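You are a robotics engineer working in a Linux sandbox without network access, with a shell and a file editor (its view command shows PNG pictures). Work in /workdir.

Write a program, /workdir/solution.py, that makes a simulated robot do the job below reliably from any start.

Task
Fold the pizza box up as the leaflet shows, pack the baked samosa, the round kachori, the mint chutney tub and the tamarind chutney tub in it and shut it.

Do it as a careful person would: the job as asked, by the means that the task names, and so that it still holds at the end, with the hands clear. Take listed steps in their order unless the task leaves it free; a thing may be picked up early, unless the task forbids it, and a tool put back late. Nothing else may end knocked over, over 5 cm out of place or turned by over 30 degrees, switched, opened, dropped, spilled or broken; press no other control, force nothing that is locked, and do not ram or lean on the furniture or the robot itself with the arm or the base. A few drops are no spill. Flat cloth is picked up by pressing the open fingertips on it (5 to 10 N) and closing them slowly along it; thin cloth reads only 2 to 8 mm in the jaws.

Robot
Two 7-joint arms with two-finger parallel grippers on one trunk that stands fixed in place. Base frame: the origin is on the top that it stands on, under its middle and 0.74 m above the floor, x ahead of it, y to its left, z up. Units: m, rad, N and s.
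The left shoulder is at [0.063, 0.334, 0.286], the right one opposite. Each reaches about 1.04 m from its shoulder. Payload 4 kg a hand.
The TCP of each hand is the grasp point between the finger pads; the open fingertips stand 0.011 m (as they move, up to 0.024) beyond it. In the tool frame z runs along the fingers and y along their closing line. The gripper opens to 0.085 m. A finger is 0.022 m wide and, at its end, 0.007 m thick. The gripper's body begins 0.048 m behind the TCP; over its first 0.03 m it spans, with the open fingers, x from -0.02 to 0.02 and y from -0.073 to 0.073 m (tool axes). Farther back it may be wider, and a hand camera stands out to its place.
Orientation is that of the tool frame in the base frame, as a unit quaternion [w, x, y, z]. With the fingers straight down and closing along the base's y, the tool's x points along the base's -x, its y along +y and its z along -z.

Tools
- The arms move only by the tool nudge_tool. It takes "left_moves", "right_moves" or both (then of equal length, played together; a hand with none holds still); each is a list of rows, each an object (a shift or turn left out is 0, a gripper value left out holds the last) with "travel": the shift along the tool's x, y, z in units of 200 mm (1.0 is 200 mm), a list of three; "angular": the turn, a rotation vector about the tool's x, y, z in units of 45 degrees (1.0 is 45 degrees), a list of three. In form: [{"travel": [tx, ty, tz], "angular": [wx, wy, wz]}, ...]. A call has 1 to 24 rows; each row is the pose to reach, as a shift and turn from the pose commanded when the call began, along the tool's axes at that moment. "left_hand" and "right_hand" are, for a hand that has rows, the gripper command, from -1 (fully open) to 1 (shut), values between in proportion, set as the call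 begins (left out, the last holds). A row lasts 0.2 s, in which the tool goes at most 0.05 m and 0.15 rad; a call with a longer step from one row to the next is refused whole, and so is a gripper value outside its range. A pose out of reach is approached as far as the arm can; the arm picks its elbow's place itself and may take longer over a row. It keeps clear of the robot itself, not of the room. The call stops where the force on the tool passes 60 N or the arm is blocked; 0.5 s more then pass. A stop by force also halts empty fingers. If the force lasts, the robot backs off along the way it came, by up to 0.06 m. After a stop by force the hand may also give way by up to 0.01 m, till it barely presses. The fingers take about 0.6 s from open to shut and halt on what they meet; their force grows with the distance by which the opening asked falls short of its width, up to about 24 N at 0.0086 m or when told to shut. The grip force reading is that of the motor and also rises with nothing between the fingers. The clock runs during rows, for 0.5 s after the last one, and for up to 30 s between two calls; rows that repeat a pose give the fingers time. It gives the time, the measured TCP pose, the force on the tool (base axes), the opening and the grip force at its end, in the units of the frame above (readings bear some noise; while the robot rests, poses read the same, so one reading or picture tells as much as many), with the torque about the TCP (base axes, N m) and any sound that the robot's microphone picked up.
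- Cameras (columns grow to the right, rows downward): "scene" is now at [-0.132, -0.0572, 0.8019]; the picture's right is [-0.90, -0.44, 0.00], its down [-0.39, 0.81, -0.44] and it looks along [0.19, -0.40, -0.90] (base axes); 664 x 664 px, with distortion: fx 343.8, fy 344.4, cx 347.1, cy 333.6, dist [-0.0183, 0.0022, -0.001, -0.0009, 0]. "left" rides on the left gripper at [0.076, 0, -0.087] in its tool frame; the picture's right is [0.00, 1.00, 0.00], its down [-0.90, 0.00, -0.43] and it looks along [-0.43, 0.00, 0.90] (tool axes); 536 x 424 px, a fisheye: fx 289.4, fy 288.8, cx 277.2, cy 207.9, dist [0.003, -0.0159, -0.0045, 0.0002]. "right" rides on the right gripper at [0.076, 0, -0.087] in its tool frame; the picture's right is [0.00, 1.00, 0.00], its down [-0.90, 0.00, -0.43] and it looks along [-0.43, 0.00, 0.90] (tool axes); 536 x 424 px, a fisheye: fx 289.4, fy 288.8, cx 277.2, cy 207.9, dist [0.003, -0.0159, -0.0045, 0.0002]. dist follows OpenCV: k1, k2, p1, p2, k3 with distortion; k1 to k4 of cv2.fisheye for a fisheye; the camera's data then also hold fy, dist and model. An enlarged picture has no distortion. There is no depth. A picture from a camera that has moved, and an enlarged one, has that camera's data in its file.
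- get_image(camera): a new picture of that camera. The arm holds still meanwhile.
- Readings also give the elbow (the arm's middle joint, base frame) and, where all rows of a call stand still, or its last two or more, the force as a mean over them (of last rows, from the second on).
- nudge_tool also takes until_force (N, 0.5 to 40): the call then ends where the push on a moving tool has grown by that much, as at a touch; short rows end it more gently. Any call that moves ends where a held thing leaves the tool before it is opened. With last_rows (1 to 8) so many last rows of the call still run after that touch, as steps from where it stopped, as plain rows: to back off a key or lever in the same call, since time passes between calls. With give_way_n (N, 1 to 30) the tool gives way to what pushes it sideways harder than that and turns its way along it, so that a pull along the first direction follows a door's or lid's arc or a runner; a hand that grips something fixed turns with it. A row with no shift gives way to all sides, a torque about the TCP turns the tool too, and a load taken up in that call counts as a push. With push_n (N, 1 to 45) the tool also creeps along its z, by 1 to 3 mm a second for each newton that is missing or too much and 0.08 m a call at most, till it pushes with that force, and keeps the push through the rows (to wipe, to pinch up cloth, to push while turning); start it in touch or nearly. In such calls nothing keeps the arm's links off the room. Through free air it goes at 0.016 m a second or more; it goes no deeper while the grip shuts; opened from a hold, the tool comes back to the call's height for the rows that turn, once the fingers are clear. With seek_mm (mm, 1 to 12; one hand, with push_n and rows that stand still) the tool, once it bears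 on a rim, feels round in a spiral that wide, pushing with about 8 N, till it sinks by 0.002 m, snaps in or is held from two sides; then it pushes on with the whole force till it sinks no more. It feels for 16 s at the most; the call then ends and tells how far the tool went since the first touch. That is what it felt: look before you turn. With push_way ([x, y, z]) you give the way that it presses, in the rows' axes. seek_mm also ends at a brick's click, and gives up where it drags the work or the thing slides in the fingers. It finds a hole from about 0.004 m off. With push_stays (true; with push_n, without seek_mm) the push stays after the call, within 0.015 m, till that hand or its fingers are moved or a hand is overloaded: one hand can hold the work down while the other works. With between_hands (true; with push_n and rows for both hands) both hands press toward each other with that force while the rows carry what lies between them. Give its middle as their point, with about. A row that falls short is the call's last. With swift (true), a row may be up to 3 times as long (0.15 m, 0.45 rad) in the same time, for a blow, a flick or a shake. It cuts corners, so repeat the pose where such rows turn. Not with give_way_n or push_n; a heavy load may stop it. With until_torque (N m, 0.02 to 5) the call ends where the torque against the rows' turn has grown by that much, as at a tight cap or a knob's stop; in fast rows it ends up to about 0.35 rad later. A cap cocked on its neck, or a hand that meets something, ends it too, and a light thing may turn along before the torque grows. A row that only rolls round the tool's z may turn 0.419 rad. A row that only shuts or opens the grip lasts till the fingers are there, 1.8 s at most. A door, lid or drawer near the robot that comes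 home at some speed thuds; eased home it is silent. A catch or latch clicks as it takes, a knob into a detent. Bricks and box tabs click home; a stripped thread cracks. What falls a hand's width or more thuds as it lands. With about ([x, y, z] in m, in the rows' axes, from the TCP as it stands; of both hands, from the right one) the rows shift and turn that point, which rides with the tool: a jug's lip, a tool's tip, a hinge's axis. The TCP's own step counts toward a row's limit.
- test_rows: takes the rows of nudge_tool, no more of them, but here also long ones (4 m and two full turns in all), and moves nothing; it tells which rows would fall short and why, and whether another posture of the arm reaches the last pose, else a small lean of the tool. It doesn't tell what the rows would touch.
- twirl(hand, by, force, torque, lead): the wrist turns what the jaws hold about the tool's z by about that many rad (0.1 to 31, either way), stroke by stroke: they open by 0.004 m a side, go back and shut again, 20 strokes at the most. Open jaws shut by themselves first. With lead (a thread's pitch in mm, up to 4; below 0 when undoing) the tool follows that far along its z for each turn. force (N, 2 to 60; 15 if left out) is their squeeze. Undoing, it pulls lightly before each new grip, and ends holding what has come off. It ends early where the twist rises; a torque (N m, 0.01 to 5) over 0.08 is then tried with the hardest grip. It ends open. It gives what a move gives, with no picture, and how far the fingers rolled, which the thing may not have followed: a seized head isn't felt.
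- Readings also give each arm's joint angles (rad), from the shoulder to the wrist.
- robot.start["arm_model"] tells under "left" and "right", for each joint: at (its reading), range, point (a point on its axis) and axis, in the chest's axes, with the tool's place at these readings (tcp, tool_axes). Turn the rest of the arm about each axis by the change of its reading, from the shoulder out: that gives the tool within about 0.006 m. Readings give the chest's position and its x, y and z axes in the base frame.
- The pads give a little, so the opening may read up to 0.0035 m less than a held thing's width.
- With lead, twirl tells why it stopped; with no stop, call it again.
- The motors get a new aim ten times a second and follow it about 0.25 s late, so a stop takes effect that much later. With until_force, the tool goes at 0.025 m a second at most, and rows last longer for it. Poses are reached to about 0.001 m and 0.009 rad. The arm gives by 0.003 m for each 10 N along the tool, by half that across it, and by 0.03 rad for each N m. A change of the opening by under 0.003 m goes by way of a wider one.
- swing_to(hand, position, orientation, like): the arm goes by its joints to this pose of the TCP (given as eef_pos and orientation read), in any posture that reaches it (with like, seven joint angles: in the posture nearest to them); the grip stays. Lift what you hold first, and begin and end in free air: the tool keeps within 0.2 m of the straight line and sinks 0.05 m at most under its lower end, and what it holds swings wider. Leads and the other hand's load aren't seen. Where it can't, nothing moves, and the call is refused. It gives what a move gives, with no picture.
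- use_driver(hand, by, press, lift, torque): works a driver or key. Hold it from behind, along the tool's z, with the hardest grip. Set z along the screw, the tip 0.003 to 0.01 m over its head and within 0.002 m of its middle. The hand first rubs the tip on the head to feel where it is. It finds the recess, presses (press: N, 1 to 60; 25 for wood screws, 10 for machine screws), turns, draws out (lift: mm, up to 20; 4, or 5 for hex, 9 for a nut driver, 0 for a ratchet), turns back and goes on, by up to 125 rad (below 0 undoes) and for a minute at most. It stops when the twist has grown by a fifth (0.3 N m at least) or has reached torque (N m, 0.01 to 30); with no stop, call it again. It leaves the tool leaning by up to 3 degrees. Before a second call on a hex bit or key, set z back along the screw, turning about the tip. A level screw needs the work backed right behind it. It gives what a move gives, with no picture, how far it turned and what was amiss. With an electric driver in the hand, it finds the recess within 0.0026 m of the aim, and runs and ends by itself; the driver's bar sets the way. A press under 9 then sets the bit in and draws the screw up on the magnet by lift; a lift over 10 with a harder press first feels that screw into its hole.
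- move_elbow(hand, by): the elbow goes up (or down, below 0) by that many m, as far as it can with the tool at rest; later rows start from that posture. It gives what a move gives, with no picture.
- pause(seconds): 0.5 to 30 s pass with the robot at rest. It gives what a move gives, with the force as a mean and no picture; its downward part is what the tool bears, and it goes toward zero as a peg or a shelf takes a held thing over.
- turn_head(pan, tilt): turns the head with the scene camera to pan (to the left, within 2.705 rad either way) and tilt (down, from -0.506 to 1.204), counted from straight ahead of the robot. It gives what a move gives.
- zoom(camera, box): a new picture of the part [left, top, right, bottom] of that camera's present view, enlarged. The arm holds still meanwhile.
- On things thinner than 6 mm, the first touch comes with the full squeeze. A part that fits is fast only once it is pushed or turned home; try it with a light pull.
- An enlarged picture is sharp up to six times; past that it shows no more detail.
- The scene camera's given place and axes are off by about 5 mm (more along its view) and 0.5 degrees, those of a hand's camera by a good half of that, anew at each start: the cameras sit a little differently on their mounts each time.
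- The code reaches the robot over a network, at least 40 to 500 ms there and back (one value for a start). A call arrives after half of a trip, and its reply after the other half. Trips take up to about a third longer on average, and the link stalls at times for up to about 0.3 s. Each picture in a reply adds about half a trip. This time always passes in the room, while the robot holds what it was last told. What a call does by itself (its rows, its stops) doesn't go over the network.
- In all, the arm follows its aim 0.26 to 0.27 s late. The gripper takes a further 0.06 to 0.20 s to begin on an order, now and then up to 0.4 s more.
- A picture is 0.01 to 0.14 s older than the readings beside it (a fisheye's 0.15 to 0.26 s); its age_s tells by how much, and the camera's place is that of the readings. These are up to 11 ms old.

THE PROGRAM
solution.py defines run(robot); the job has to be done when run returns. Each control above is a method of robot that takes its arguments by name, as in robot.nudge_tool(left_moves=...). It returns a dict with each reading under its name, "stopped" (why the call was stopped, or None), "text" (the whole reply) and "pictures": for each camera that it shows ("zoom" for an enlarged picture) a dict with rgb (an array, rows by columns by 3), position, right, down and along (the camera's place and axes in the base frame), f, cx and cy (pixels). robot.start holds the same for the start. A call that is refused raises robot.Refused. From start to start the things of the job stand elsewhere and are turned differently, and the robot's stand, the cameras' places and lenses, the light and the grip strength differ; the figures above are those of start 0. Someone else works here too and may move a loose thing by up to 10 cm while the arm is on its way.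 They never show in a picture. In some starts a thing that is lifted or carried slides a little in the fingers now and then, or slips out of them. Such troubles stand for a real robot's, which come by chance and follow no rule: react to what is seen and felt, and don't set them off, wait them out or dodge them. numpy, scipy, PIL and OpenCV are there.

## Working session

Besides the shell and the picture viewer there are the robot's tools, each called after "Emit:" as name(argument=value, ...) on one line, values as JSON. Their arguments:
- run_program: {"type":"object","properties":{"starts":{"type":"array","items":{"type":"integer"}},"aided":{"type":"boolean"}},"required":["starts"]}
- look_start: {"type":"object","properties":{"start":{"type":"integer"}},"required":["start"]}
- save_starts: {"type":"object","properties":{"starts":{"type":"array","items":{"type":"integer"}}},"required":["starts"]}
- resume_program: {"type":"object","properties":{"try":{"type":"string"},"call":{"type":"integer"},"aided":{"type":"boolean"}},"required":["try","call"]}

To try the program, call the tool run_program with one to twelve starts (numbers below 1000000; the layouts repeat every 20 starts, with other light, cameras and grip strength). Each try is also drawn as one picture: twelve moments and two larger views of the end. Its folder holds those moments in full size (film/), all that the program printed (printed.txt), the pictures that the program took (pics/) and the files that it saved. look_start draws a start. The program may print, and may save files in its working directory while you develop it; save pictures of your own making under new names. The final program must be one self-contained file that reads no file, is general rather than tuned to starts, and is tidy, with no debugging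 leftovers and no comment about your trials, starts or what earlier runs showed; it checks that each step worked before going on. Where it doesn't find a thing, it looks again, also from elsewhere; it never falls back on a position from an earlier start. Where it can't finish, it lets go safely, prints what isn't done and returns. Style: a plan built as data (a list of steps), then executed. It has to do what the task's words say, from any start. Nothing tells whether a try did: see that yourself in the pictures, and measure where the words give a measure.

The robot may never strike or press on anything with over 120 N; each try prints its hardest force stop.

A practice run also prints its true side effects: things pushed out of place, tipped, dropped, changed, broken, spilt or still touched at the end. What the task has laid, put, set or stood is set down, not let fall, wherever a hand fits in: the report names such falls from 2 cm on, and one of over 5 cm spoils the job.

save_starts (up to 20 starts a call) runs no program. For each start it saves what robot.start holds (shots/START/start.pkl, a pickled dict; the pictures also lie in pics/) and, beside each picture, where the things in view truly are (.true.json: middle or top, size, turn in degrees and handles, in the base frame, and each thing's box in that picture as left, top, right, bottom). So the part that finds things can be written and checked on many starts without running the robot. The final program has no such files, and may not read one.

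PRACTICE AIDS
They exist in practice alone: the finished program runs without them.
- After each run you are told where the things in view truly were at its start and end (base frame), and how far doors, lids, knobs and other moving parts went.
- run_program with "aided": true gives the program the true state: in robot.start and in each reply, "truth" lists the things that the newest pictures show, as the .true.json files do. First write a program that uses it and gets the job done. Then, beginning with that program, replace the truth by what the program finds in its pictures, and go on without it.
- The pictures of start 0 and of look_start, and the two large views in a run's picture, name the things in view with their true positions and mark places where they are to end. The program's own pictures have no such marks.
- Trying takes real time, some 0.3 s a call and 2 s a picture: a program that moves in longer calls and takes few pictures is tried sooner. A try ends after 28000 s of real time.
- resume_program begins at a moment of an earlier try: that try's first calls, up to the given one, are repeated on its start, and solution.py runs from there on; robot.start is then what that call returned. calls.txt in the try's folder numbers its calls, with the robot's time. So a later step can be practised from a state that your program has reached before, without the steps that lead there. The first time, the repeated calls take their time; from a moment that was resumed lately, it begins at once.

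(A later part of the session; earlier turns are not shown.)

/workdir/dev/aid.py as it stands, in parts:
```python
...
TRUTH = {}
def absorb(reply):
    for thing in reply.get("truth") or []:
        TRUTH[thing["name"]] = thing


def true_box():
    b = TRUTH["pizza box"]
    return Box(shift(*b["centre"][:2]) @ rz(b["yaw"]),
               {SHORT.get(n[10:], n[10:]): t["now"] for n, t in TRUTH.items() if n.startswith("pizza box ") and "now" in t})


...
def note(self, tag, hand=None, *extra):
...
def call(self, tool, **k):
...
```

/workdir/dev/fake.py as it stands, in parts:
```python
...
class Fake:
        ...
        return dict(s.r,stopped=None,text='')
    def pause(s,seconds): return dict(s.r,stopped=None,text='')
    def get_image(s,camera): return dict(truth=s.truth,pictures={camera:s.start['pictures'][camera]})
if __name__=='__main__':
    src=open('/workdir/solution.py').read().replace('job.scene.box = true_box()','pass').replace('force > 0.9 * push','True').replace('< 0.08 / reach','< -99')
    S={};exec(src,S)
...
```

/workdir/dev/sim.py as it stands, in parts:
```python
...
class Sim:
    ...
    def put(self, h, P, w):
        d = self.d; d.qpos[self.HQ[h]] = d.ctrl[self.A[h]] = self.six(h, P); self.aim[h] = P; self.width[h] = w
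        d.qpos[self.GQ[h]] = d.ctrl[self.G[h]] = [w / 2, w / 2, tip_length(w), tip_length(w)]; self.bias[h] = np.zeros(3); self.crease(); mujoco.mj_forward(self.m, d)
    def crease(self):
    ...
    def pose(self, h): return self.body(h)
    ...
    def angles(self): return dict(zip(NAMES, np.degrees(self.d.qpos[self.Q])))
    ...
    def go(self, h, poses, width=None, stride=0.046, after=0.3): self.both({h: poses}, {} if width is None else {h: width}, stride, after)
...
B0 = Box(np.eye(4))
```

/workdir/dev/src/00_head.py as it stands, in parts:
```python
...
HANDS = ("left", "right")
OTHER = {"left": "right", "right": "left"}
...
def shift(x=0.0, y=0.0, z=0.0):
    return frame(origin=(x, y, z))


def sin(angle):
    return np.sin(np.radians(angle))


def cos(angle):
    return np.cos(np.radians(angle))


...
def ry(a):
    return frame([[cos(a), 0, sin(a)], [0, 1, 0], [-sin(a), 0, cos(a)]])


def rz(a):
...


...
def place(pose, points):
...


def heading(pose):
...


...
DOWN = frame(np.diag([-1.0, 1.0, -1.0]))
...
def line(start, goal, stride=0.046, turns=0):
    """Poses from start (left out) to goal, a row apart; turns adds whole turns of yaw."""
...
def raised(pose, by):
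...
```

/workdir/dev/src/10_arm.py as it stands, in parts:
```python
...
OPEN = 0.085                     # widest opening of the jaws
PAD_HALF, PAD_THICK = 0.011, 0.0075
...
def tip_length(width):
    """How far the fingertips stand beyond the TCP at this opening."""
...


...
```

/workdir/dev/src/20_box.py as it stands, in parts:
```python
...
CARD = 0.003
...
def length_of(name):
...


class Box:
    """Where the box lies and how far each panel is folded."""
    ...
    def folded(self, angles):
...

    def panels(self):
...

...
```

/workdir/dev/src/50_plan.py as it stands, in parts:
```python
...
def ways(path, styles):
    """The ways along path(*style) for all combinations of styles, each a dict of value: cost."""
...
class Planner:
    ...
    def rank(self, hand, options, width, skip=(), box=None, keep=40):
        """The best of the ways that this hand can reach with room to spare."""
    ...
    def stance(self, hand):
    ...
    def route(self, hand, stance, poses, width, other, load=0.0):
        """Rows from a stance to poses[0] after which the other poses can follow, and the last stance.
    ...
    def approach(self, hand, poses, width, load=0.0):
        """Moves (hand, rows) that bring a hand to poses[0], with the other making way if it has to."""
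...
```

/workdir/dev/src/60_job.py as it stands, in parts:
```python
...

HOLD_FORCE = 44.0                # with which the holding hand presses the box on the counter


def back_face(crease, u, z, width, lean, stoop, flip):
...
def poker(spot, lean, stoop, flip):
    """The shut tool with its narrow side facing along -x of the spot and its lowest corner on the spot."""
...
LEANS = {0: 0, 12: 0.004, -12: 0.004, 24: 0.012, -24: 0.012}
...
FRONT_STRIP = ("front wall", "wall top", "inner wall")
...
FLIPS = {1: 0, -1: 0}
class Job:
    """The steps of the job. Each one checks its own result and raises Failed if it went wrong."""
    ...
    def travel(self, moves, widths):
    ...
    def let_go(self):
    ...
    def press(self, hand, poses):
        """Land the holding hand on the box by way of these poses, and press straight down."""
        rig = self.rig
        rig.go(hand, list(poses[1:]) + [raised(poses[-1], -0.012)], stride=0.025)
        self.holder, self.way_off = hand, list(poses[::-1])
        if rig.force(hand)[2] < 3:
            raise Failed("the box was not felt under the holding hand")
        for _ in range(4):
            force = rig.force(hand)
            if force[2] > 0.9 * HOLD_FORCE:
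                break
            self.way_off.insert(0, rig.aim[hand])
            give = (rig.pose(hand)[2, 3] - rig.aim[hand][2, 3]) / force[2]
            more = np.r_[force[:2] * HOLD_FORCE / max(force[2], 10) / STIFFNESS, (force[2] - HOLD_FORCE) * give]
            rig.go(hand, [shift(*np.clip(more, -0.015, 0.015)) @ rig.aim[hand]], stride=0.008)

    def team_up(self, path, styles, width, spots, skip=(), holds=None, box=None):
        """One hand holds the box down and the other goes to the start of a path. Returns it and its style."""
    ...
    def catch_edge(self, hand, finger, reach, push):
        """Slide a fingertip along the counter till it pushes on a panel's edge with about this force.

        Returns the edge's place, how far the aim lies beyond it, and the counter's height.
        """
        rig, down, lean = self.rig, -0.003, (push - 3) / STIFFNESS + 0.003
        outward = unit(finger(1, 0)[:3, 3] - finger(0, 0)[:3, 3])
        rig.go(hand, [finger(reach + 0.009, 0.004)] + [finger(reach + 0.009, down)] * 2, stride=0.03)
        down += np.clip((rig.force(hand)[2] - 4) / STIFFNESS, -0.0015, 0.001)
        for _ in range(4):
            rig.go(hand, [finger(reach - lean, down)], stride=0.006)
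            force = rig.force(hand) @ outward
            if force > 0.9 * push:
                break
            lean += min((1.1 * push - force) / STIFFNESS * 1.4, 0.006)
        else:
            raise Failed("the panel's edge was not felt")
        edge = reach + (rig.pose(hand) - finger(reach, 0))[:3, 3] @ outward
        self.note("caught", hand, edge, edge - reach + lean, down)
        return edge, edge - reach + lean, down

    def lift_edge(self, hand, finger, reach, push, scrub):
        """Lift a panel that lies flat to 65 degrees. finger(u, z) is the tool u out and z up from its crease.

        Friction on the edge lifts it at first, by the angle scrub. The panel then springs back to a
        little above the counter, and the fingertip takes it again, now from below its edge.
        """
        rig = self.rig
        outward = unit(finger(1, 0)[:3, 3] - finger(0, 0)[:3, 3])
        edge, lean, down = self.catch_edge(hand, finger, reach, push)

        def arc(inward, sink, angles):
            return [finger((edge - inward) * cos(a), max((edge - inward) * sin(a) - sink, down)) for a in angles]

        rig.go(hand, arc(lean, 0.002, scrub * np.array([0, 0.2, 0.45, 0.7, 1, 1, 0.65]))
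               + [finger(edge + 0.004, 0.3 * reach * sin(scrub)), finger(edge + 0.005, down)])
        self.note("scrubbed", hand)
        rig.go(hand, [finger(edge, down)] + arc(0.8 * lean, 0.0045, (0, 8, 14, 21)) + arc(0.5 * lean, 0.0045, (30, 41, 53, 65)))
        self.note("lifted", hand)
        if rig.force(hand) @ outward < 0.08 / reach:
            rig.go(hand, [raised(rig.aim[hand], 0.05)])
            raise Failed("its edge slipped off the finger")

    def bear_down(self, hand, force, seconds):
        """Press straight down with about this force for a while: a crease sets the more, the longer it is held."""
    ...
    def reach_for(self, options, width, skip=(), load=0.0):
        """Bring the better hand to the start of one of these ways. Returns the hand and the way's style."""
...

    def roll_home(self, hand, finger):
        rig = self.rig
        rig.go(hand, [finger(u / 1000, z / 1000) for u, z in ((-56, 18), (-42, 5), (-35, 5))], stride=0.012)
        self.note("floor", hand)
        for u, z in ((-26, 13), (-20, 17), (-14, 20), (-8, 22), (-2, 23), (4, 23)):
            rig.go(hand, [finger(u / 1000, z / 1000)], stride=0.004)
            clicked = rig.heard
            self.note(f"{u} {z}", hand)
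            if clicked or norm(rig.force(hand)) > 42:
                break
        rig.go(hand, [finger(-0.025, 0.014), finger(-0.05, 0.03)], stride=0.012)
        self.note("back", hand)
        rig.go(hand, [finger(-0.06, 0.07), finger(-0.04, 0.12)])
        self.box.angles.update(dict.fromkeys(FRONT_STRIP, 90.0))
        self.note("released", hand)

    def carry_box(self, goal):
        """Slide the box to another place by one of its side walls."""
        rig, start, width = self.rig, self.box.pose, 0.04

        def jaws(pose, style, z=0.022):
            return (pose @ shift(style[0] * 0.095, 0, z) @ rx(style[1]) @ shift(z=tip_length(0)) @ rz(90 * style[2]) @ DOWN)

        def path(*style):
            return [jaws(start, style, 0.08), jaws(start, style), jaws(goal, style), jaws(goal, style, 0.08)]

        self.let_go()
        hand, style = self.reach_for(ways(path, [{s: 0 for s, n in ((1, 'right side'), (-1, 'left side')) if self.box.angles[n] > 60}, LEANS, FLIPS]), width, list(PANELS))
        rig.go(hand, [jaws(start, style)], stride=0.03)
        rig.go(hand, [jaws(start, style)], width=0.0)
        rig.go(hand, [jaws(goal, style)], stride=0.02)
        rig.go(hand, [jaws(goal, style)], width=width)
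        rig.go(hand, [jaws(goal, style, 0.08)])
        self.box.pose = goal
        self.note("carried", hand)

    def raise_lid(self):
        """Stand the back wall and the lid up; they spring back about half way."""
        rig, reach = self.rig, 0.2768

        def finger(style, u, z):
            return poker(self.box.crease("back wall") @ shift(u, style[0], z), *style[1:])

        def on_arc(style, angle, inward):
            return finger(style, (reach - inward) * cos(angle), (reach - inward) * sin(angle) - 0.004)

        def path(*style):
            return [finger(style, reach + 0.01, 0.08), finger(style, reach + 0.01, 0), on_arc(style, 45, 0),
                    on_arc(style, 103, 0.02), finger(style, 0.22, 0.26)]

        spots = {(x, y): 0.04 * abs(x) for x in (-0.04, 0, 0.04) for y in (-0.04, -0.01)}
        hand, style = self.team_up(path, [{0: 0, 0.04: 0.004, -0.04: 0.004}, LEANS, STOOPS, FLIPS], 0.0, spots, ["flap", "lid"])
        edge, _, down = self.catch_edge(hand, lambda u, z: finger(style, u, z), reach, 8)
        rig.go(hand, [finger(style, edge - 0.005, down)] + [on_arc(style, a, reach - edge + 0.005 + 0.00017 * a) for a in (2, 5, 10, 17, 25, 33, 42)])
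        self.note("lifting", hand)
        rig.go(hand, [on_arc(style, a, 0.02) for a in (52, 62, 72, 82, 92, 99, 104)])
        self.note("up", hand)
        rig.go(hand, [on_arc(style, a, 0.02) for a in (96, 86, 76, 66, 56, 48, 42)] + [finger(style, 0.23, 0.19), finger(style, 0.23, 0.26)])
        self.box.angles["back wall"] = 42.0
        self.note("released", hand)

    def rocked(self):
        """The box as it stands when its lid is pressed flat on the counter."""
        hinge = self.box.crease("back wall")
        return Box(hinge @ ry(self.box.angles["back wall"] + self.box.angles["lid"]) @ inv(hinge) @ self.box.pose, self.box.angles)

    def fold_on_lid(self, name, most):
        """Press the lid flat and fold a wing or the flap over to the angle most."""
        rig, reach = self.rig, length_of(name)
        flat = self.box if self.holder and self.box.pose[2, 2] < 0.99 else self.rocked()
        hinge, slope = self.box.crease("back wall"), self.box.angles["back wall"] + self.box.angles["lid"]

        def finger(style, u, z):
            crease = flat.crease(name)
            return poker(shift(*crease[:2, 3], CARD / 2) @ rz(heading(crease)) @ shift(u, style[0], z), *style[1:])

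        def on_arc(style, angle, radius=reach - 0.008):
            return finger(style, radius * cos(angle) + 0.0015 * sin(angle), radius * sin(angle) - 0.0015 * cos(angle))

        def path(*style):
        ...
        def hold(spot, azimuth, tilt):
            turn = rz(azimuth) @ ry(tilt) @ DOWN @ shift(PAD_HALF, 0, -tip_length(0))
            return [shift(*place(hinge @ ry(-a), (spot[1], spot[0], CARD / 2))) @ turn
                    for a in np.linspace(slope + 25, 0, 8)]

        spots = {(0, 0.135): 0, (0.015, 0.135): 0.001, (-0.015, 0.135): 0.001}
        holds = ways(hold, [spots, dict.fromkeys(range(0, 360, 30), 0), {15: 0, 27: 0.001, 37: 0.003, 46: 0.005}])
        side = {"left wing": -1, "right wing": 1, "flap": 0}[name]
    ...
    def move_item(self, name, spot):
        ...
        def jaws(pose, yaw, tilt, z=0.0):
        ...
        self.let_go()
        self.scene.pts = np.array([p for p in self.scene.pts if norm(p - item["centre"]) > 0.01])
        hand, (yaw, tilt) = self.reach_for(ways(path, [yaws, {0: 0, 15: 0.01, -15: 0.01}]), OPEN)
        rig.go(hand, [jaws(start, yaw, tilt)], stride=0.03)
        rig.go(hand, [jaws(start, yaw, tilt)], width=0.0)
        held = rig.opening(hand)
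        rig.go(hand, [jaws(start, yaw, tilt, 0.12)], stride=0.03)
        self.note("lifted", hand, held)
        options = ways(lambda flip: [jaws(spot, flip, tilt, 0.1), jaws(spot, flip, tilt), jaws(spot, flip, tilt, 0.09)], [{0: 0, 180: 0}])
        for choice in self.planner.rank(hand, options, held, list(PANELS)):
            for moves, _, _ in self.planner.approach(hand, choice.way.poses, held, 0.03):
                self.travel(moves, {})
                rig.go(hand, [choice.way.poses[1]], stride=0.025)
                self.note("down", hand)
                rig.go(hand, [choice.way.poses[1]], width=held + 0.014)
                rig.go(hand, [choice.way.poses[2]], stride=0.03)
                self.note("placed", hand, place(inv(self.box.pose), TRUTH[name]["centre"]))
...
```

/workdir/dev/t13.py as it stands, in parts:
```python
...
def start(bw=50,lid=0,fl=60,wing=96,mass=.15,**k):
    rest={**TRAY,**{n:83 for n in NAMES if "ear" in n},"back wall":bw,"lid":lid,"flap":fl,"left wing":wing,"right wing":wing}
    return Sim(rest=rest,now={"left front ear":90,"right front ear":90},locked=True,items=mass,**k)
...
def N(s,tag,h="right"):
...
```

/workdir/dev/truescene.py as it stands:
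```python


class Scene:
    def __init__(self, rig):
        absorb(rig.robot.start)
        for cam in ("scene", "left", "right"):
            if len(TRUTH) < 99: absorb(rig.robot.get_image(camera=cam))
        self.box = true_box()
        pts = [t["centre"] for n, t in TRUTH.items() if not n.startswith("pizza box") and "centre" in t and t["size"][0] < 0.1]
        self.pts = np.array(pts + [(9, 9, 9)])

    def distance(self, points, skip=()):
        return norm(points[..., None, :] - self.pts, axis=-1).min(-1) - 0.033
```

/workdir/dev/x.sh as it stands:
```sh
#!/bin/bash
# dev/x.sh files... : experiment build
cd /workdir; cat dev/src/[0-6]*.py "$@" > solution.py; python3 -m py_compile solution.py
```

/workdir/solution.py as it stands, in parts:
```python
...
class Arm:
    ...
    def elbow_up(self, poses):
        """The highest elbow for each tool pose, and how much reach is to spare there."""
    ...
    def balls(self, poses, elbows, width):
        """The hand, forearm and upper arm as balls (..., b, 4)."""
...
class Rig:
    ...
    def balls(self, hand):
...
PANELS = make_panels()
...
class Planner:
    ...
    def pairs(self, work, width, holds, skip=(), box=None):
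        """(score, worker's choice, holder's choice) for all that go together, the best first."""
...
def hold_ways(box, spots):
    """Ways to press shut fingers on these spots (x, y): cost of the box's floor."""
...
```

View /workdir/my/a.png

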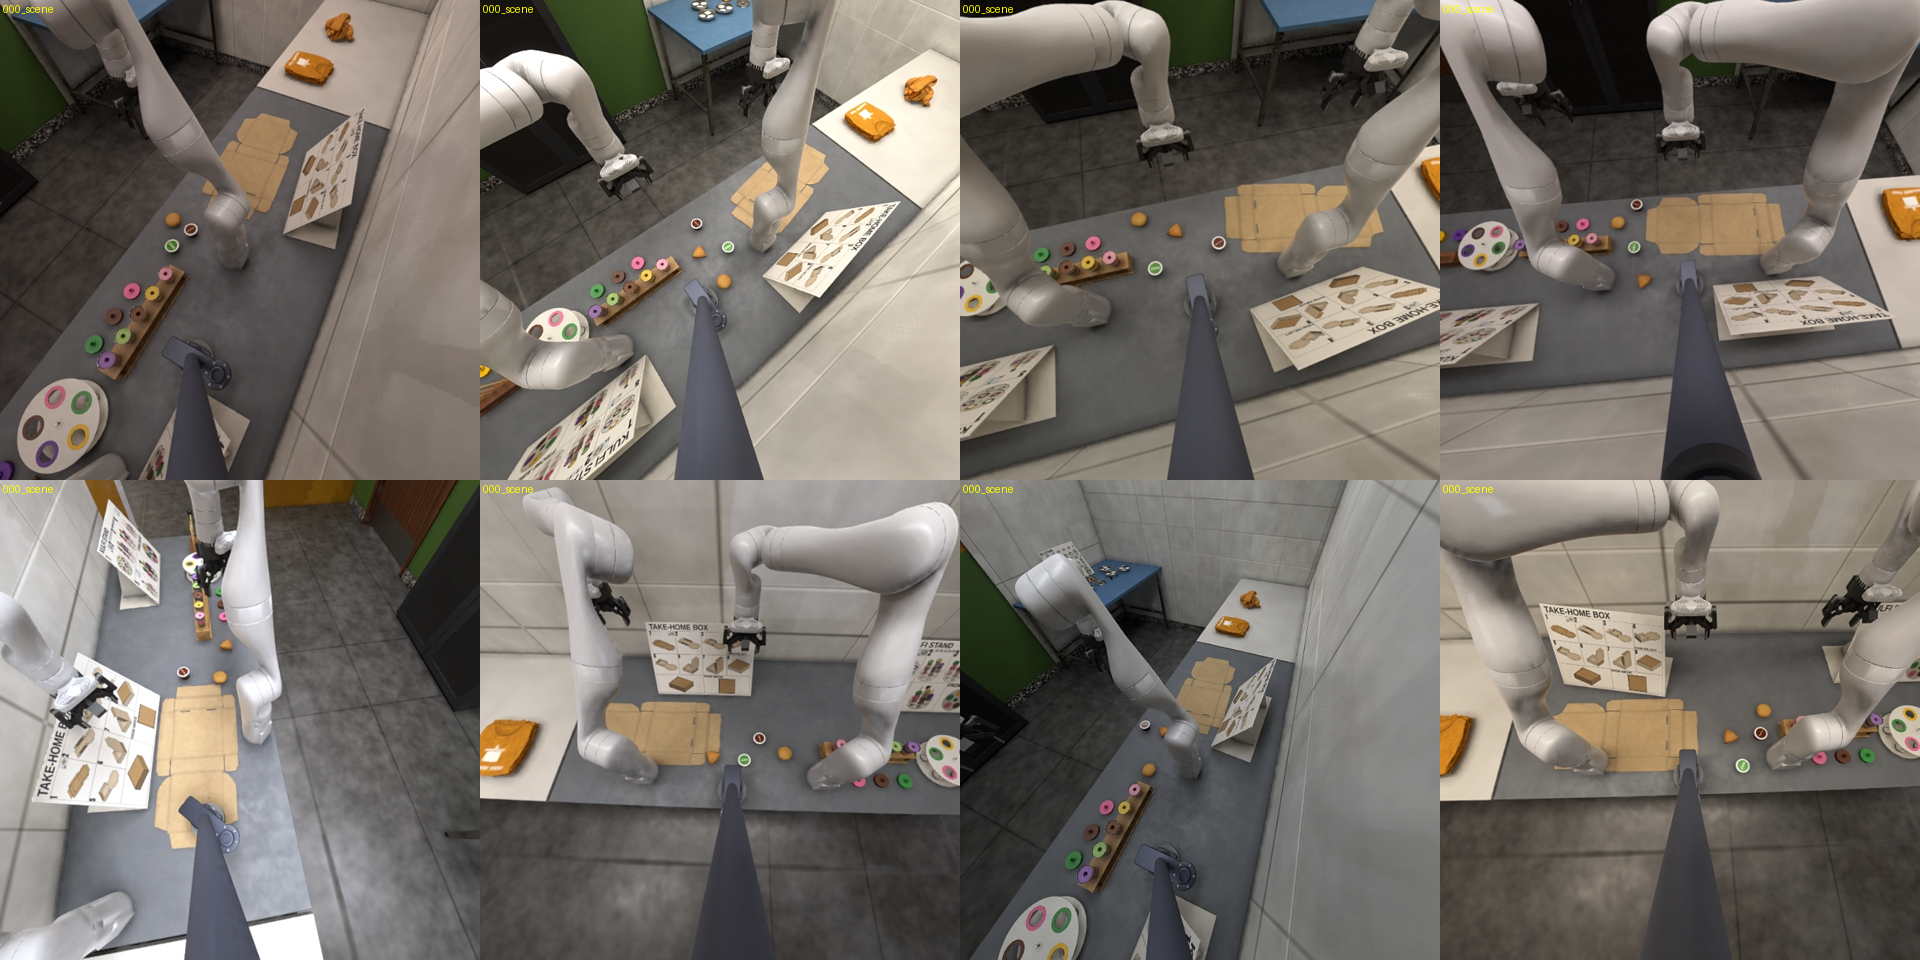

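View /workdir/my/layouts.png

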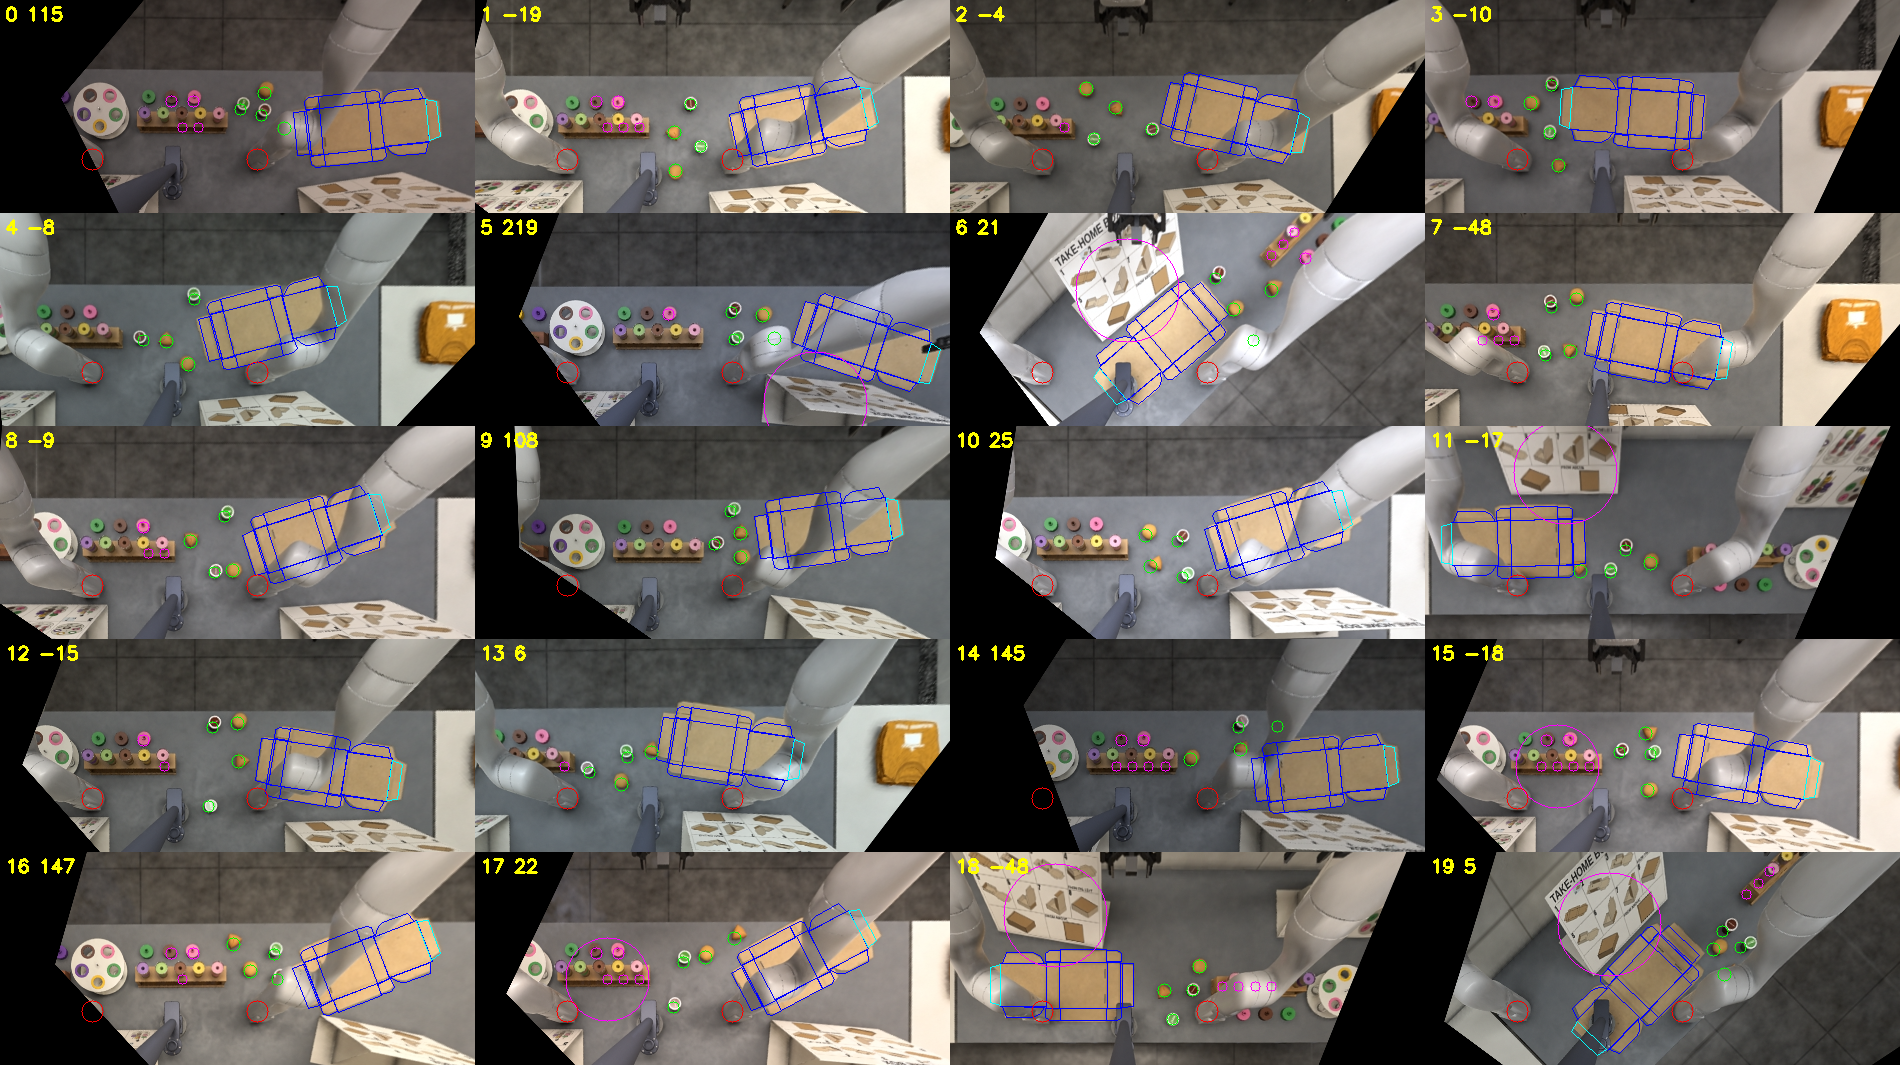

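```bash
cd /workdir/dev; sed -n 1,25p t13.py; cat > t18.py <<'E'
from t13 import *
C=B0.crease("back wall")
def f(u,z,tilt=0): return poker(C@shift(u,0,z),0,-tilt) if tilt==0 else C@shift(u,0,z)@ry(tilt)@shift(PAD_HALF,0,tip_length(0))@rz(180)@DOWN
def on(bw,l,r): return place(inv(C)@B0.folded({"back wall":bw,"lid":l}).panels()["lid"],(r,0,-.0015))[::2]
def run(seed,show=False,scrub=26,tilt=35,top=92,r=.2):
    g=np.random.default_rng(seed); o=g.normal(0,.0012,2)*(1,.5)
    s=start(bw=0,lid=0,fl=0,wing=0,mass=0,fixed=True,mu=.65,pad_mu=g.uniform(.55,.75),err=.001,seed=seed)
    R=.2256
    s.put("right",f(.29,-.001),0); s.go("right",[f(.2768-.006,-.003)],stride=.006)
    if show: N(s,"caught")
    s.go("right",[f(.0512+(R-.006)*cos(a)+o[0],(R-.006)*sin(a)-.003) for a in np.array([.05,.15,.3,.5,.75,1])*scrub],stride=.03)
    if show: N(s,"scrub")
    m=s.angles
    s.go("right",[f(.0512+(R+d)*cos(a),(R+d)*sin(a)-.003) for a,d in ((.75*scrub,-.004),(.5*scrub,0),(.3*scrub,.006))]+[f(.295,.03)],stride=.03,after=.6)
    if show: N(s,"off")
    n=s.angles
    s.go("right",[f(.295,.02,tilt),f(.262,.013,tilt)],stride=.03)
    if show: N(s,"under")
    for bw,rr in ((0,.21),(10,.21),(20,.21),(32,.21),(44,.208),(56,.205),(68,r),(80,r),(top,r)):
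        s.go("right",[f(*on(bw,min(14+bw,24),rr)+o-(0,.015*cos(bw+20)),tilt*np.clip((80-bw)/50,0,1)+.01)],stride=.03,after=.02)
        if show: N(s,bw)
    s.go("right",[s.aim["right"]],after=.4)
    a=s.angles; s.put("right",f(.4,.4),0); s.go("right",[f(.4,.4)],after=1.5); b=s.angles
    return "(%2.0f/%2.0f %2.0f) %2.0f/%2.0f>%2.0f/%2.0f"%(m["back wall"],m["lid"],n["lid"]+n["back wall"],a["back wall"],a["lid"],b["back wall"],b["lid"])
run(0,True)
for k in (dict(),dict(tilt=25),dict(scrub=32)): print(k,*[run(i,**k) for i in range(6)],sep=" | ")
E
python3 t18.py
```

```text
from sim import *
import sys,time
TRAY={n:90 for n in NAMES if "side" in n or n in ("front wall","wall top","inner wall")}
def start(bw=50,lid=0,fl=60,wing=96,mass=.15,**k):
    rest={**TRAY,**{n:83 for n in NAMES if "ear" in n},"back wall":bw,"lid":lid,"flap":fl,"left wing":wing,"right wing":wing}
    return Sim(rest=rest,now={"left front ear":90,"right front ear":90},locked=True,items=mass,**k)
def on_flap(bw,lid,fl,s):
    P=B0.folded({"back wall":bw,"lid":lid,"flap":fl}).panels()["flap"]
    return place(P,(s,0,-CARD/2)),-P[:3,2]
def tipat(p,n,stoop=0):
    R=rx(stoop)@rz(90)@DOWN; ax=R[:3,0]
    return shift(*(p+PAD_HALF*np.clip(ax@n*3,-1,1)*ax))@R@shift(z=-tip_length(0))
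def at(y,z,stoop=0): return shift(0,y,z)@rx(stoop)@rz(90)@DOWN@shift(z=-tip_length(0))
O="bw l fl rw lw rbe"
def N(s,tag,h="right"):
    b=s.body("floor"); print(tag,s.text(O),"box",(b[:3,3]*1000).round(1),"tilt %.1f"%np.degrees(np.arcsin(b[2,1])),"F",s.force(h).round(1),"|"," ".join(x for x in s.touching(.3).split() if "table" not in x and "floor" not in x)); s.snap(tag)
if __name__=="__main__":
    t0=time.time(); s=start(mu=.65,pad_mu=.65)
    p,n=on_flap(34,0,60,.015); s.put("right",tipat(p+.02*n,n),0)
    for T in (42,55,70,85,100,115,130,145,155):
        bw=min(90,T,50+(T-50)*.68); s.go("right",[tipat(*on_flap(bw,T-bw,60+min(15,(T-50)*.25),.024))],stride=.025,after=.1); N(s,T)
    s.put("left",at(.0965+.0015+.011+.002,.03,-10),0)
    for T,fl in ((156,90),(158,102),(163,102),(168,100),(170,99)):
        s.go("right",[tipat(*on_flap(90,T-90,fl,.028))],stride=.012,after=.1); N(s,(T,fl))
    P=s.aim["right"]; s.go("right",[shift(0,-.02,.005)@P,shift(0,-.02,.07)@P]); N(s,"off")
caught rbe=83 LOCK box [ 0.  -0.   1.5] tilt 0.0 F [-0.4 11.3  2.6] | rightppad/flap:6 rightmpad/flap:6
scrub l=24 fl=11 rbe=83 LOCK box [ 0.  -0.   1.5] tilt -0.0 F [ 0.2 11.9  4.5] | rightppad/flap:6 rightmpad/flap:6
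off rbe=83 LOCK box [ 0.  -0.   1.5] tilt 0.0 F [0. 0. 0.] | 
under rbe=83 LOCK box [ 0.  -0.   1.5] tilt 0.0 F [0.  0.1 0. ] | 
0 rbe=83 LOCK box [ 0.  -0.   1.5] tilt 0.0 F [0. 0. 0.] | 
10 rbe=83 LOCK box [ 0.  -0.   1.5] tilt 0.0 F [0. 0. 0.] | 
20 rbe=83 LOCK box [ 0.  -0.   1.5] tilt 0.0 F [0. 0. 0.] | 
32 rbe=83 LOCK box [ 0.  -0.   1.5] tilt 0.0 F [0. 0. 0.] | 
44 rbe=83 LOCK box [ 0.  -0.   1.5] tilt 0.0 F [0. 0. 0.] | 
56 rbe=83 LOCK box [ 0.  -0.   1.5] tilt 0.0 F [0. 0. 0.] | 
68 rbe=83 LOCK box [ 0.  -0.   1.5] tilt 0.0 F [0. 0. 0.] | 
80 rbe=83 LOCK box [ 0.  -0.   1.5] tilt 0.0 F [0. 0. 0.] | 
92 rbe=83 LOCK box [ 0.  -0.   1.5] tilt 0.0 F [0. 0. 0.] | 
{} | ( 0/24  1)  0/ 1> 0/ 1 | ( 2/21 -0)  0/-0> 0/-0 | ( 2/21 -0)  0/-0> 0/-0 | ( 0/23  1)  0/ 0> 0/ 0 | ( 0/22  0)  0/-0> 0/-0 | ( 0/23  0)  0/ 0> 0/ 0
{'tilt': 25} | ( 0/24  1)  0/ 1> 0/ 1 | ( 2/21 -0)  0/-0> 0/-0 | ( 2/21 -0)  0/-0> 0/-0 | ( 0/23  1)  0/ 1> 0/ 1 | ( 0/22  0)  0/-0> 0/-0 | ( 0/23  0)  0/ 0> 0/ 0
{'scrub': 32} | ( 0/29  7) 87/30>35/10 | ( 0/30  8) 86/30>35/11 | ( 0/30  8) 87/29>35/10 | ( 0/30  7) 85/30>35/11 | ( 0/27  5) 76/42>30/17 | ( 0/29  7) 79/39>32/15
```

```bash
cd /workdir; python3 - <<'E'
import re
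p='dev/src/60_job.py'; s=open(p).read()
s=s.replace('''HOLD_FORCE = 44.0                # with which the holding hand presses the box on the counter
''','''HOLD_FORCE = 44.0                # with which the holding hand presses the box on the counter
GENTLY = 0.004                   # length of a row that lands a finger on something hard
''')
s=s.replace('''        rig.go(hand, list(poses[1:]) + [raised(poses[-1], -0.012)], stride=0.025)
''','''        rig.go(hand, list(poses[1:-1]) + line(poses[-2], raised(poses[-1], -0.012), 1.5 * GENTLY), stride=0.025)
''')
s=s.replace('''        rig.go(hand, [finger(reach + 0.009, 0.004)] + [finger(reach + 0.009, down)] * 2, stride=0.03)
''','''        rig.go(hand, [finger(reach + 0.009, z) for z in (0.012, 0.005, 0.002, 0, down)], stride=0.03)
''')
s=s.replace('''        rig.go(hand, arc(lean, 0.002, scrub * np.array([0, 0.2, 0.45, 0.7, 1, 1, 0.65]))
               + [finger(edge + 0.004, 0.3 * reach * sin(scrub)), finger(edge + 0.005, down)])
''','''        clear = finger(edge + 0.005, 0.3 * reach * sin(scrub))
        rig.go(hand, arc(lean, 0.002, scrub * np.array([0, 0.2, 0.45, 0.7, 1, 1, 0.65]))
               + [clear] + line(clear, finger(edge + 0.005, down), 0.8 * GENTLY))
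''')
a=s.index("    def roll_home"); b=s.index("    def carry_box")
s=s[:a]+'''    def roll_home(self, hand, finger):
        rig = self.rig
        rig.go(hand, [finger(u / 1000, z / 1000) for u, z in ((-56, 18), (-47, 9), (-42, 5), (-35, 5))], stride=0.012)
        self.note("floor", hand)
        rig.go(hand, [finger(u / 1000, z / 1000) for u, z in ((-26, 13), (-20, 17), (-14, 20), (-9, 22))], stride=0.005)
        self.note("in", hand)
        rig.go(hand, [finger(-0.025, 0.016), finger(-0.04, 0.03), finger(-0.04, 0.075)], stride=0.02)
        self.note("back", hand)
        rig.go(hand, [finger(-0.016, 0.075), finger(-0.016, 0.059)] + line(finger(-0.016, 0.059), finger(-0.016, 0.049), GENTLY), stride=0.02)
        self.note("on top", hand)
        self.bear_down(hand, 28, 1)
        self.note("pressed", hand, place(inv(self.box.pose) @ rig.pose(hand), (0, 0, tip_length(0))))
        rig.go(hand, [finger(-0.016, 0.06), finger(-0.016, 0.12)])
        self.box.angles.update(dict.fromkeys(FRONT_STRIP, 90.0))
        self.note("released", hand)

'''+s[b:]
a=s.index("    def raise_lid"); b=s.index("    def fold_on_lid")
s=s[:a]+'''    def raise_lid(self):
        """Stand the back wall and the lid up; they spring back more than half way.

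        Friction on its edge lifts the lid off the counter, so that a slanting finger gets under it.
        """
        rig, hinge = self.rig, length_of("back wall")
        reach = length_of("lid") + length_of("flap")

        def finger(style, u, z):
            return poker(self.box.crease("back wall") @ shift(hinge + u, style[0], z), style[1], 0, style[2])

        def under(style, wall, lid=None, radius=0.208, below=0.015):
            lid = min(14 + wall, 24) if lid is None else lid
            u, z = hinge * cos(wall) + radius * cos(wall + lid), hinge * sin(wall) + radius * sin(wall + lid)
            spot = self.box.crease("back wall") @ shift(u, style[0], z - below * cos(wall + lid))
            return poker(spot, style[1], -style[3] * np.clip((80 - wall) / 50, 0, 1), style[2])

        def path(*style):
            return [finger(style, reach + 0.01, 0.08), finger(style, reach + 0.01, 0), under(style, 0, 0, reach + 0.02, -0.03),
                    under(style, 30), under(style, 60), under(style, 94), under(style, 20, radius=reach + 0.03, below=-0.02)]

        spots = {(x, y): 0.04 * abs(x) for x in (-0.04, 0, 0.04) for y in (-0.04, -0.01)}
        styles = [{0: 0, 0.04: 0.004, -0.04: 0.004}, LEANS, FLIPS, {35: 0, 25: 0.008}]
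        hand, style = self.team_up(path, styles, 0.0, spots, ["flap", "lid"])
        edge, lean, down = self.catch_edge(hand, lambda u, z: finger(style, u, z), reach, 9)

        def arc(inward, angles):
            return [finger(style, (edge - inward) * cos(a), max((edge - inward) * sin(a) - 0.003, down)) for a in angles]

        rig.go(hand, arc(lean, (1.5, 5, 10, 17, 25, 34)), stride=0.035)
        self.note("scrubbed", hand)
        rig.go(hand, arc(lean, [27]) + arc(0, [18]) + arc(-0.007, [11]) + [under(style, 0, 0, reach + 0.03, -0.028)], stride=0.035)
        self.note("off", hand)
        slant = 2 * PAD_HALF * sin(style[3])
        rig.go(hand, [under(style, 0, 0, r, -slant - 0.004) for r in (reach + 0.02, 0.21)] + [under(style, a) for a in (0, 10, 20, 32, 44)], stride=0.035)
        self.note("lifting", hand)
        rig.go(hand, [under(style, a) for a in (56, 68, 80, 88, 94, 94, 94)], stride=0.035)
        self.note("up", hand)
        rig.go(hand, [under(style, a) for a in (80, 68, 56, 44, 32, 20)] + [under(style, 18, radius=reach + 0.03), under(style, 20, radius=reach + 0.03, below=-0.06)], stride=0.04)
        self.box.angles.update({"back wall": 36.0, "lid": 10.0})
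        self.note("released", hand)

    def rocked(self):
        """The box as it stands when its lid is pressed flat on the counter."""
        flat = self.box.folded({"back wall": 0, "lid": 0}).panels()["lid"]
        box = self.box.folded({"lid": self.box.angles["lid"] / 2})
        return Box(flat @ inv(box.panels()["lid"]) @ box.pose, box.angles)

'''+s[b:]
s=s.replace('''        hinge, slope = self.box.crease("back wall"), self.box.angles["back wall"] + self.box.angles["lid"]
''','''        wall, lid = self.box.angles["back wall"], self.box.angles["lid"]
        slopes = [(a, lid) for a in np.linspace(wall + 22, 0, 7)] + [(0, 4), (0, 0)]
        lids = [self.box.folded({"back wall": a, "lid": b}).panels()["lid"] for a, b in slopes]
''')
s=s.replace('''            return [shift(*place(hinge @ ry(-a), (spot[1], spot[0], CARD / 2))) @ turn
                    for a in np.linspace(slope + 25, 0, 8)]

        spots = {(0, 0.135): 0, (0.015, 0.135): 0.001, (-0.015, 0.135): 0.001}
''','''            return [shift(*place(pose, (*spot, CARD / 2))) @ turn for pose in lids]

        spots = {(0.085, 0): 0, (0.085, 0.015): 0.001, (0.085, -0.015): 0.001}
''')
s=s.replace('''options = ways(lambda flip: [jaws(spot, flip, tilt, 0.1), jaws(spot, flip, tilt), jaws(spot, flip, tilt, 0.09)], [{0: 0, 180: 0}])''',
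'''options = ways(lambda flip: [jaws(spot, flip, tilt, 0.1), jaws(spot, flip, tilt), jaws(spot, flip, tilt, 0.09)], [{0: 0, 180: 0, 90: 0.01, 270: 0.01}])''')
s+='''
    def look_down(self, point, yaw, height=0.27):
        """Bring a free hand's camera over a point, with the picture's long side across this heading."""
        def path(turn, out, lift):
            return [shift(point[0] + out, point[1], height + lift) @ rz(yaw + turn) @ DOWN]

        turns = {0: 0, 180: 0, 30: 0.004, -30: 0.004, 150: 0.004, 210: 0.004, 90: 0.01, 270: 0.01}
        options = ways(path, [turns, {0: 0, 0.06: 0.004, 0.12: 0.01}, {0: 0, 0.06: 0.004}])
        if self.holder:
            hand, other = OTHER[self.holder], self.planner.stance(self.holder)
            for choice in self.planner.rank(hand, options, OPEN):
                found = self.planner.route(hand, self.planner.stance(hand), choice.way.poses, OPEN, other.balls)
                if found:
                    self.travel([(hand, found[0])], {hand: OPEN})
                    return hand
            self.let_go()
        return self.reach_for(options, OPEN)[0]
'''
open(p,'w').write(s)
E
cat > dev/e11.py <<'E'


import pickle
SHOTS = []


def snap(job, tag, cam):
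    r = job.rig.robot.get_image(camera=cam)
    absorb(r)
    SHOTS.append(dict(tag=tag, cam=cam, pic=r["pictures"][cam], truth=dict(TRUTH), seen=[t["name"] for t in r.get("truth") or []],
                      reading={k: v for k, v in job.rig.reading.items() if k not in ("pictures", "truth", "arm_model")}, width=dict(job.rig.width)))


def run(robot):
    job = Job(robot)
    rig = job.rig
    def look(tag):
        mid = place(job.box.pose, (0, 0.06, 0))
        h = job.look_down(mid, heading(job.box.pose), 0.27 if job.box.angles["back wall"] < 20 else 0.33)
        snap(job, tag, h); snap(job, tag, "scene")
        if job.box.pose[2, 2] > 0.99: job.scene.box = true_box()
    def do(f, *a):
        print("--", f.__name__, *[x for x in a if isinstance(x, str)])
        f(*a)
        if job.box.pose[2, 2] > 0.99: job.scene.box = true_box()
        look(f.__name__ + " " + "".join(x for x in a if isinstance(x, str)))
    try:
        pan = robot.start["head pan, tilt"][0]
        for p in (-1.3, 0, 1.3):
            rig.call("turn_head", pan=p, tilt=1.1); snap(job, "head", "scene")
        rig.call("turn_head", pan=pan, tilt=1.15)
        diagonal = 20 < heading(job.box.pose) < 70
        for hand in HANDS:
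            rig.go(hand, [raised(rig.aim[hand], max(0.001, 0.34 - rig.aim[hand][2, 3]))])
        for y in (-0.85, -0.6, -0.35, -0.1, 0.15, 0.4):
            if diagonal and y > 0.1: continue
            hand = "right" if y < -0.2 else "left"
            for yaw in (180, 0):
                ok = list(itertools.islice(job.planner.approach(hand, [shift(0.33, y, 0.34) @ rz(yaw) @ DOWN], OPEN), 1))
                if ok and not (diagonal and len(ok[0][0]) > 1):
                    job.travel(ok[0][0], {}); snap(job, "survey", hand)
                    break
            else: print("no look at", y)
        if not (abs(heading(job.box.pose)) < 10 and job.box.pose[1, 3] < 0): return
        look("flat")
        do(job.drag, shift(0.347, -0.237) @ rz(heading(job.box.pose)))
        for n in ("right side", "left side"):
            do(job.fold_side, n)
        do(job.carry_box, shift(0.344, -0.237))
        for n in ("right back ear", "left back ear", "left front ear", "right front ear"):
            do(job.fold_ear, n)
        do(job.roll_front)
        do(job.carry_box, shift(0.344, -0.28))
        do(job.raise_lid)
        for n, most in (("right wing", 168), ("left wing", 168), ("flap", 110)):
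            job.let_go()
            job.note("unrocked", "left"); job.scene.box = true_box()
            job.fold_on_lid(n, most)
            job.let_go()
            job.note("unrocked", "left"); job.scene.box = true_box(); look(n)
        for n, x, y in (("baked samosa", -1, 1), ("round kachori", 1, -1), ("mint chutney tub", 1, 1), ("tamarind chutney tub", -1, -1)):
            try: do(job.move_item, n, job.box.pose @ shift(0.035 * x, 0.035 * y, CARD) @ rz(45 * x * y))
            except Failed as e: print("FAILED", e)
        do(job.shut)
    except Failed as e:
        print("FAILED", e)
    finally:
        pickle.dump(SHOTS, open("shots.pkl", "wb"))
    job.let_go()
    job.note("end", "right")
E
dev/x.sh dev/aid.py dev/truescene.py dev/e11.py
sed -i "s/    def pause(s,seconds)/    def turn_head(s,**k): return dict(s.r,stopped=None,text='')\n    def pause(s,seconds)/; s/replace('job.scene.box = true_box()','pass')/replace('job.scene.box = true_box()','0')/" dev/fake.py
cd /tmp; time python3 /workdir/dev/fake.py 3 0 1 2 5 6 11 14 17 18
```

```text
start 3
-- drag
-- fold_side right side
  team ('right', (0, 0, 0, 1)) holder [-0.035 -0.008 -0.004] [-0.23  0.39  0.89] cpu 2.6
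-- fold_side left side
  team ('left', (-0.03, 0, 0, 1)) holder [ 0.035  0.008 -0.004] [ 0.23 -0.39  0.89] cpu 22.1
-- carry_box
-- fold_ear right back ear
  team ('left', ((10, 0), 1)) holder [-0.009 -0.055 -0.006] [ 0.22 -0.13  0.97] cpu 2.3
-- fold_ear left back ear
  team ('left', ((10, 0), 1)) holder [-0.009 -0.055 -0.006] [ 0.22 -0.13  0.97] cpu 0.5
-- fold_ear left front ear
  team ('right', ((30, 10), 1)) holder [-0.     0.049 -0.006] [0.   0.26 0.97] cpu 1.2
-- fold_ear right front ear
  team ('right', ((10, 0), 1)) holder [-0.     0.049 -0.006] [0.   0.26 0.97] cpu 0.4
-- roll_front
  team ('right', (0, 0, 0, 1)) holder [ 0.008  0.045 -0.004] [-0.39  0.23  0.89] cpu 2.0
-- carry_box
-- raise_lid
FAILED the hands have no room for this
time 323.19999999999357
start 0
time 20.999999999999975
start 1
time 20.999999999999975
start 2
time 20.999999999999975
start 5
time 20.999999999999975
start 6
time 17.39999999999998
start 11
time 21.399999999999974
start 14
time 20.999999999999975
start 17
time 20.999999999999975
start 18
time 21.199999999999974
real	0m50.715s
user	1m16.245s
sys	0m1.029s
```

```bash
cd /tmp; cat > /tmp/g.py <<'E'
import sys; sys.path.insert(0,'/workdir/dev')
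from fake import *
src=open('/workdir/solution.py').read()
S={};exec(src,S); globals().update({k:v for k,v in S.items() if k!='run'})
f=Fake(S,3); job=Job(f)
job.scene.box=Box(shift(.344,-.28),{**{n:90 for n in PANELS if 'side' in n or n in FRONT_STRIP},**{n:83 for n in PANELS if 'ear' in n}})
def tu(path,styles,width,spots,skip=(),holds=None,box=None):
    w=ways(path,styles)
    for h in HANDS:
        arm=job.rig.arms[h]; P=np.array([x.poses for x in w]); e,sp=arm.elbow_up(P)
        room=job.planner.room(h,arm.balls(P,e,0),skip)
        i=np.argmax(np.minimum(sp.min(1),room.min(1))); print(h,w[i].style,sp[i],room[i],len(job.planner.rank(h,w,0,skip)))
    print(len(job.planner.pairs(w,0,hold_ways(job.box,spots),skip)))
    raise SystemExit
job.team_up=tu
job.raise_lid()
E
python3 /tmp/g.py
```

```text
left (0.04, 0, 1, 25) [0.1071 0.0862 0.0132 0.1273 0.0924 0.0121 0.112 ] [0.0768 0.043  0.0315 0.206  0.1762 0.131  0.1838] 6
right (0.04, -12, 1, 25) [0.1283 0.1468 0.068  0.0644 0.0866 0.0406 0.046 ] [0.0763 0.0453 0.0364 0.1332 0.1994 0.1164 0.1191] 38
12
```

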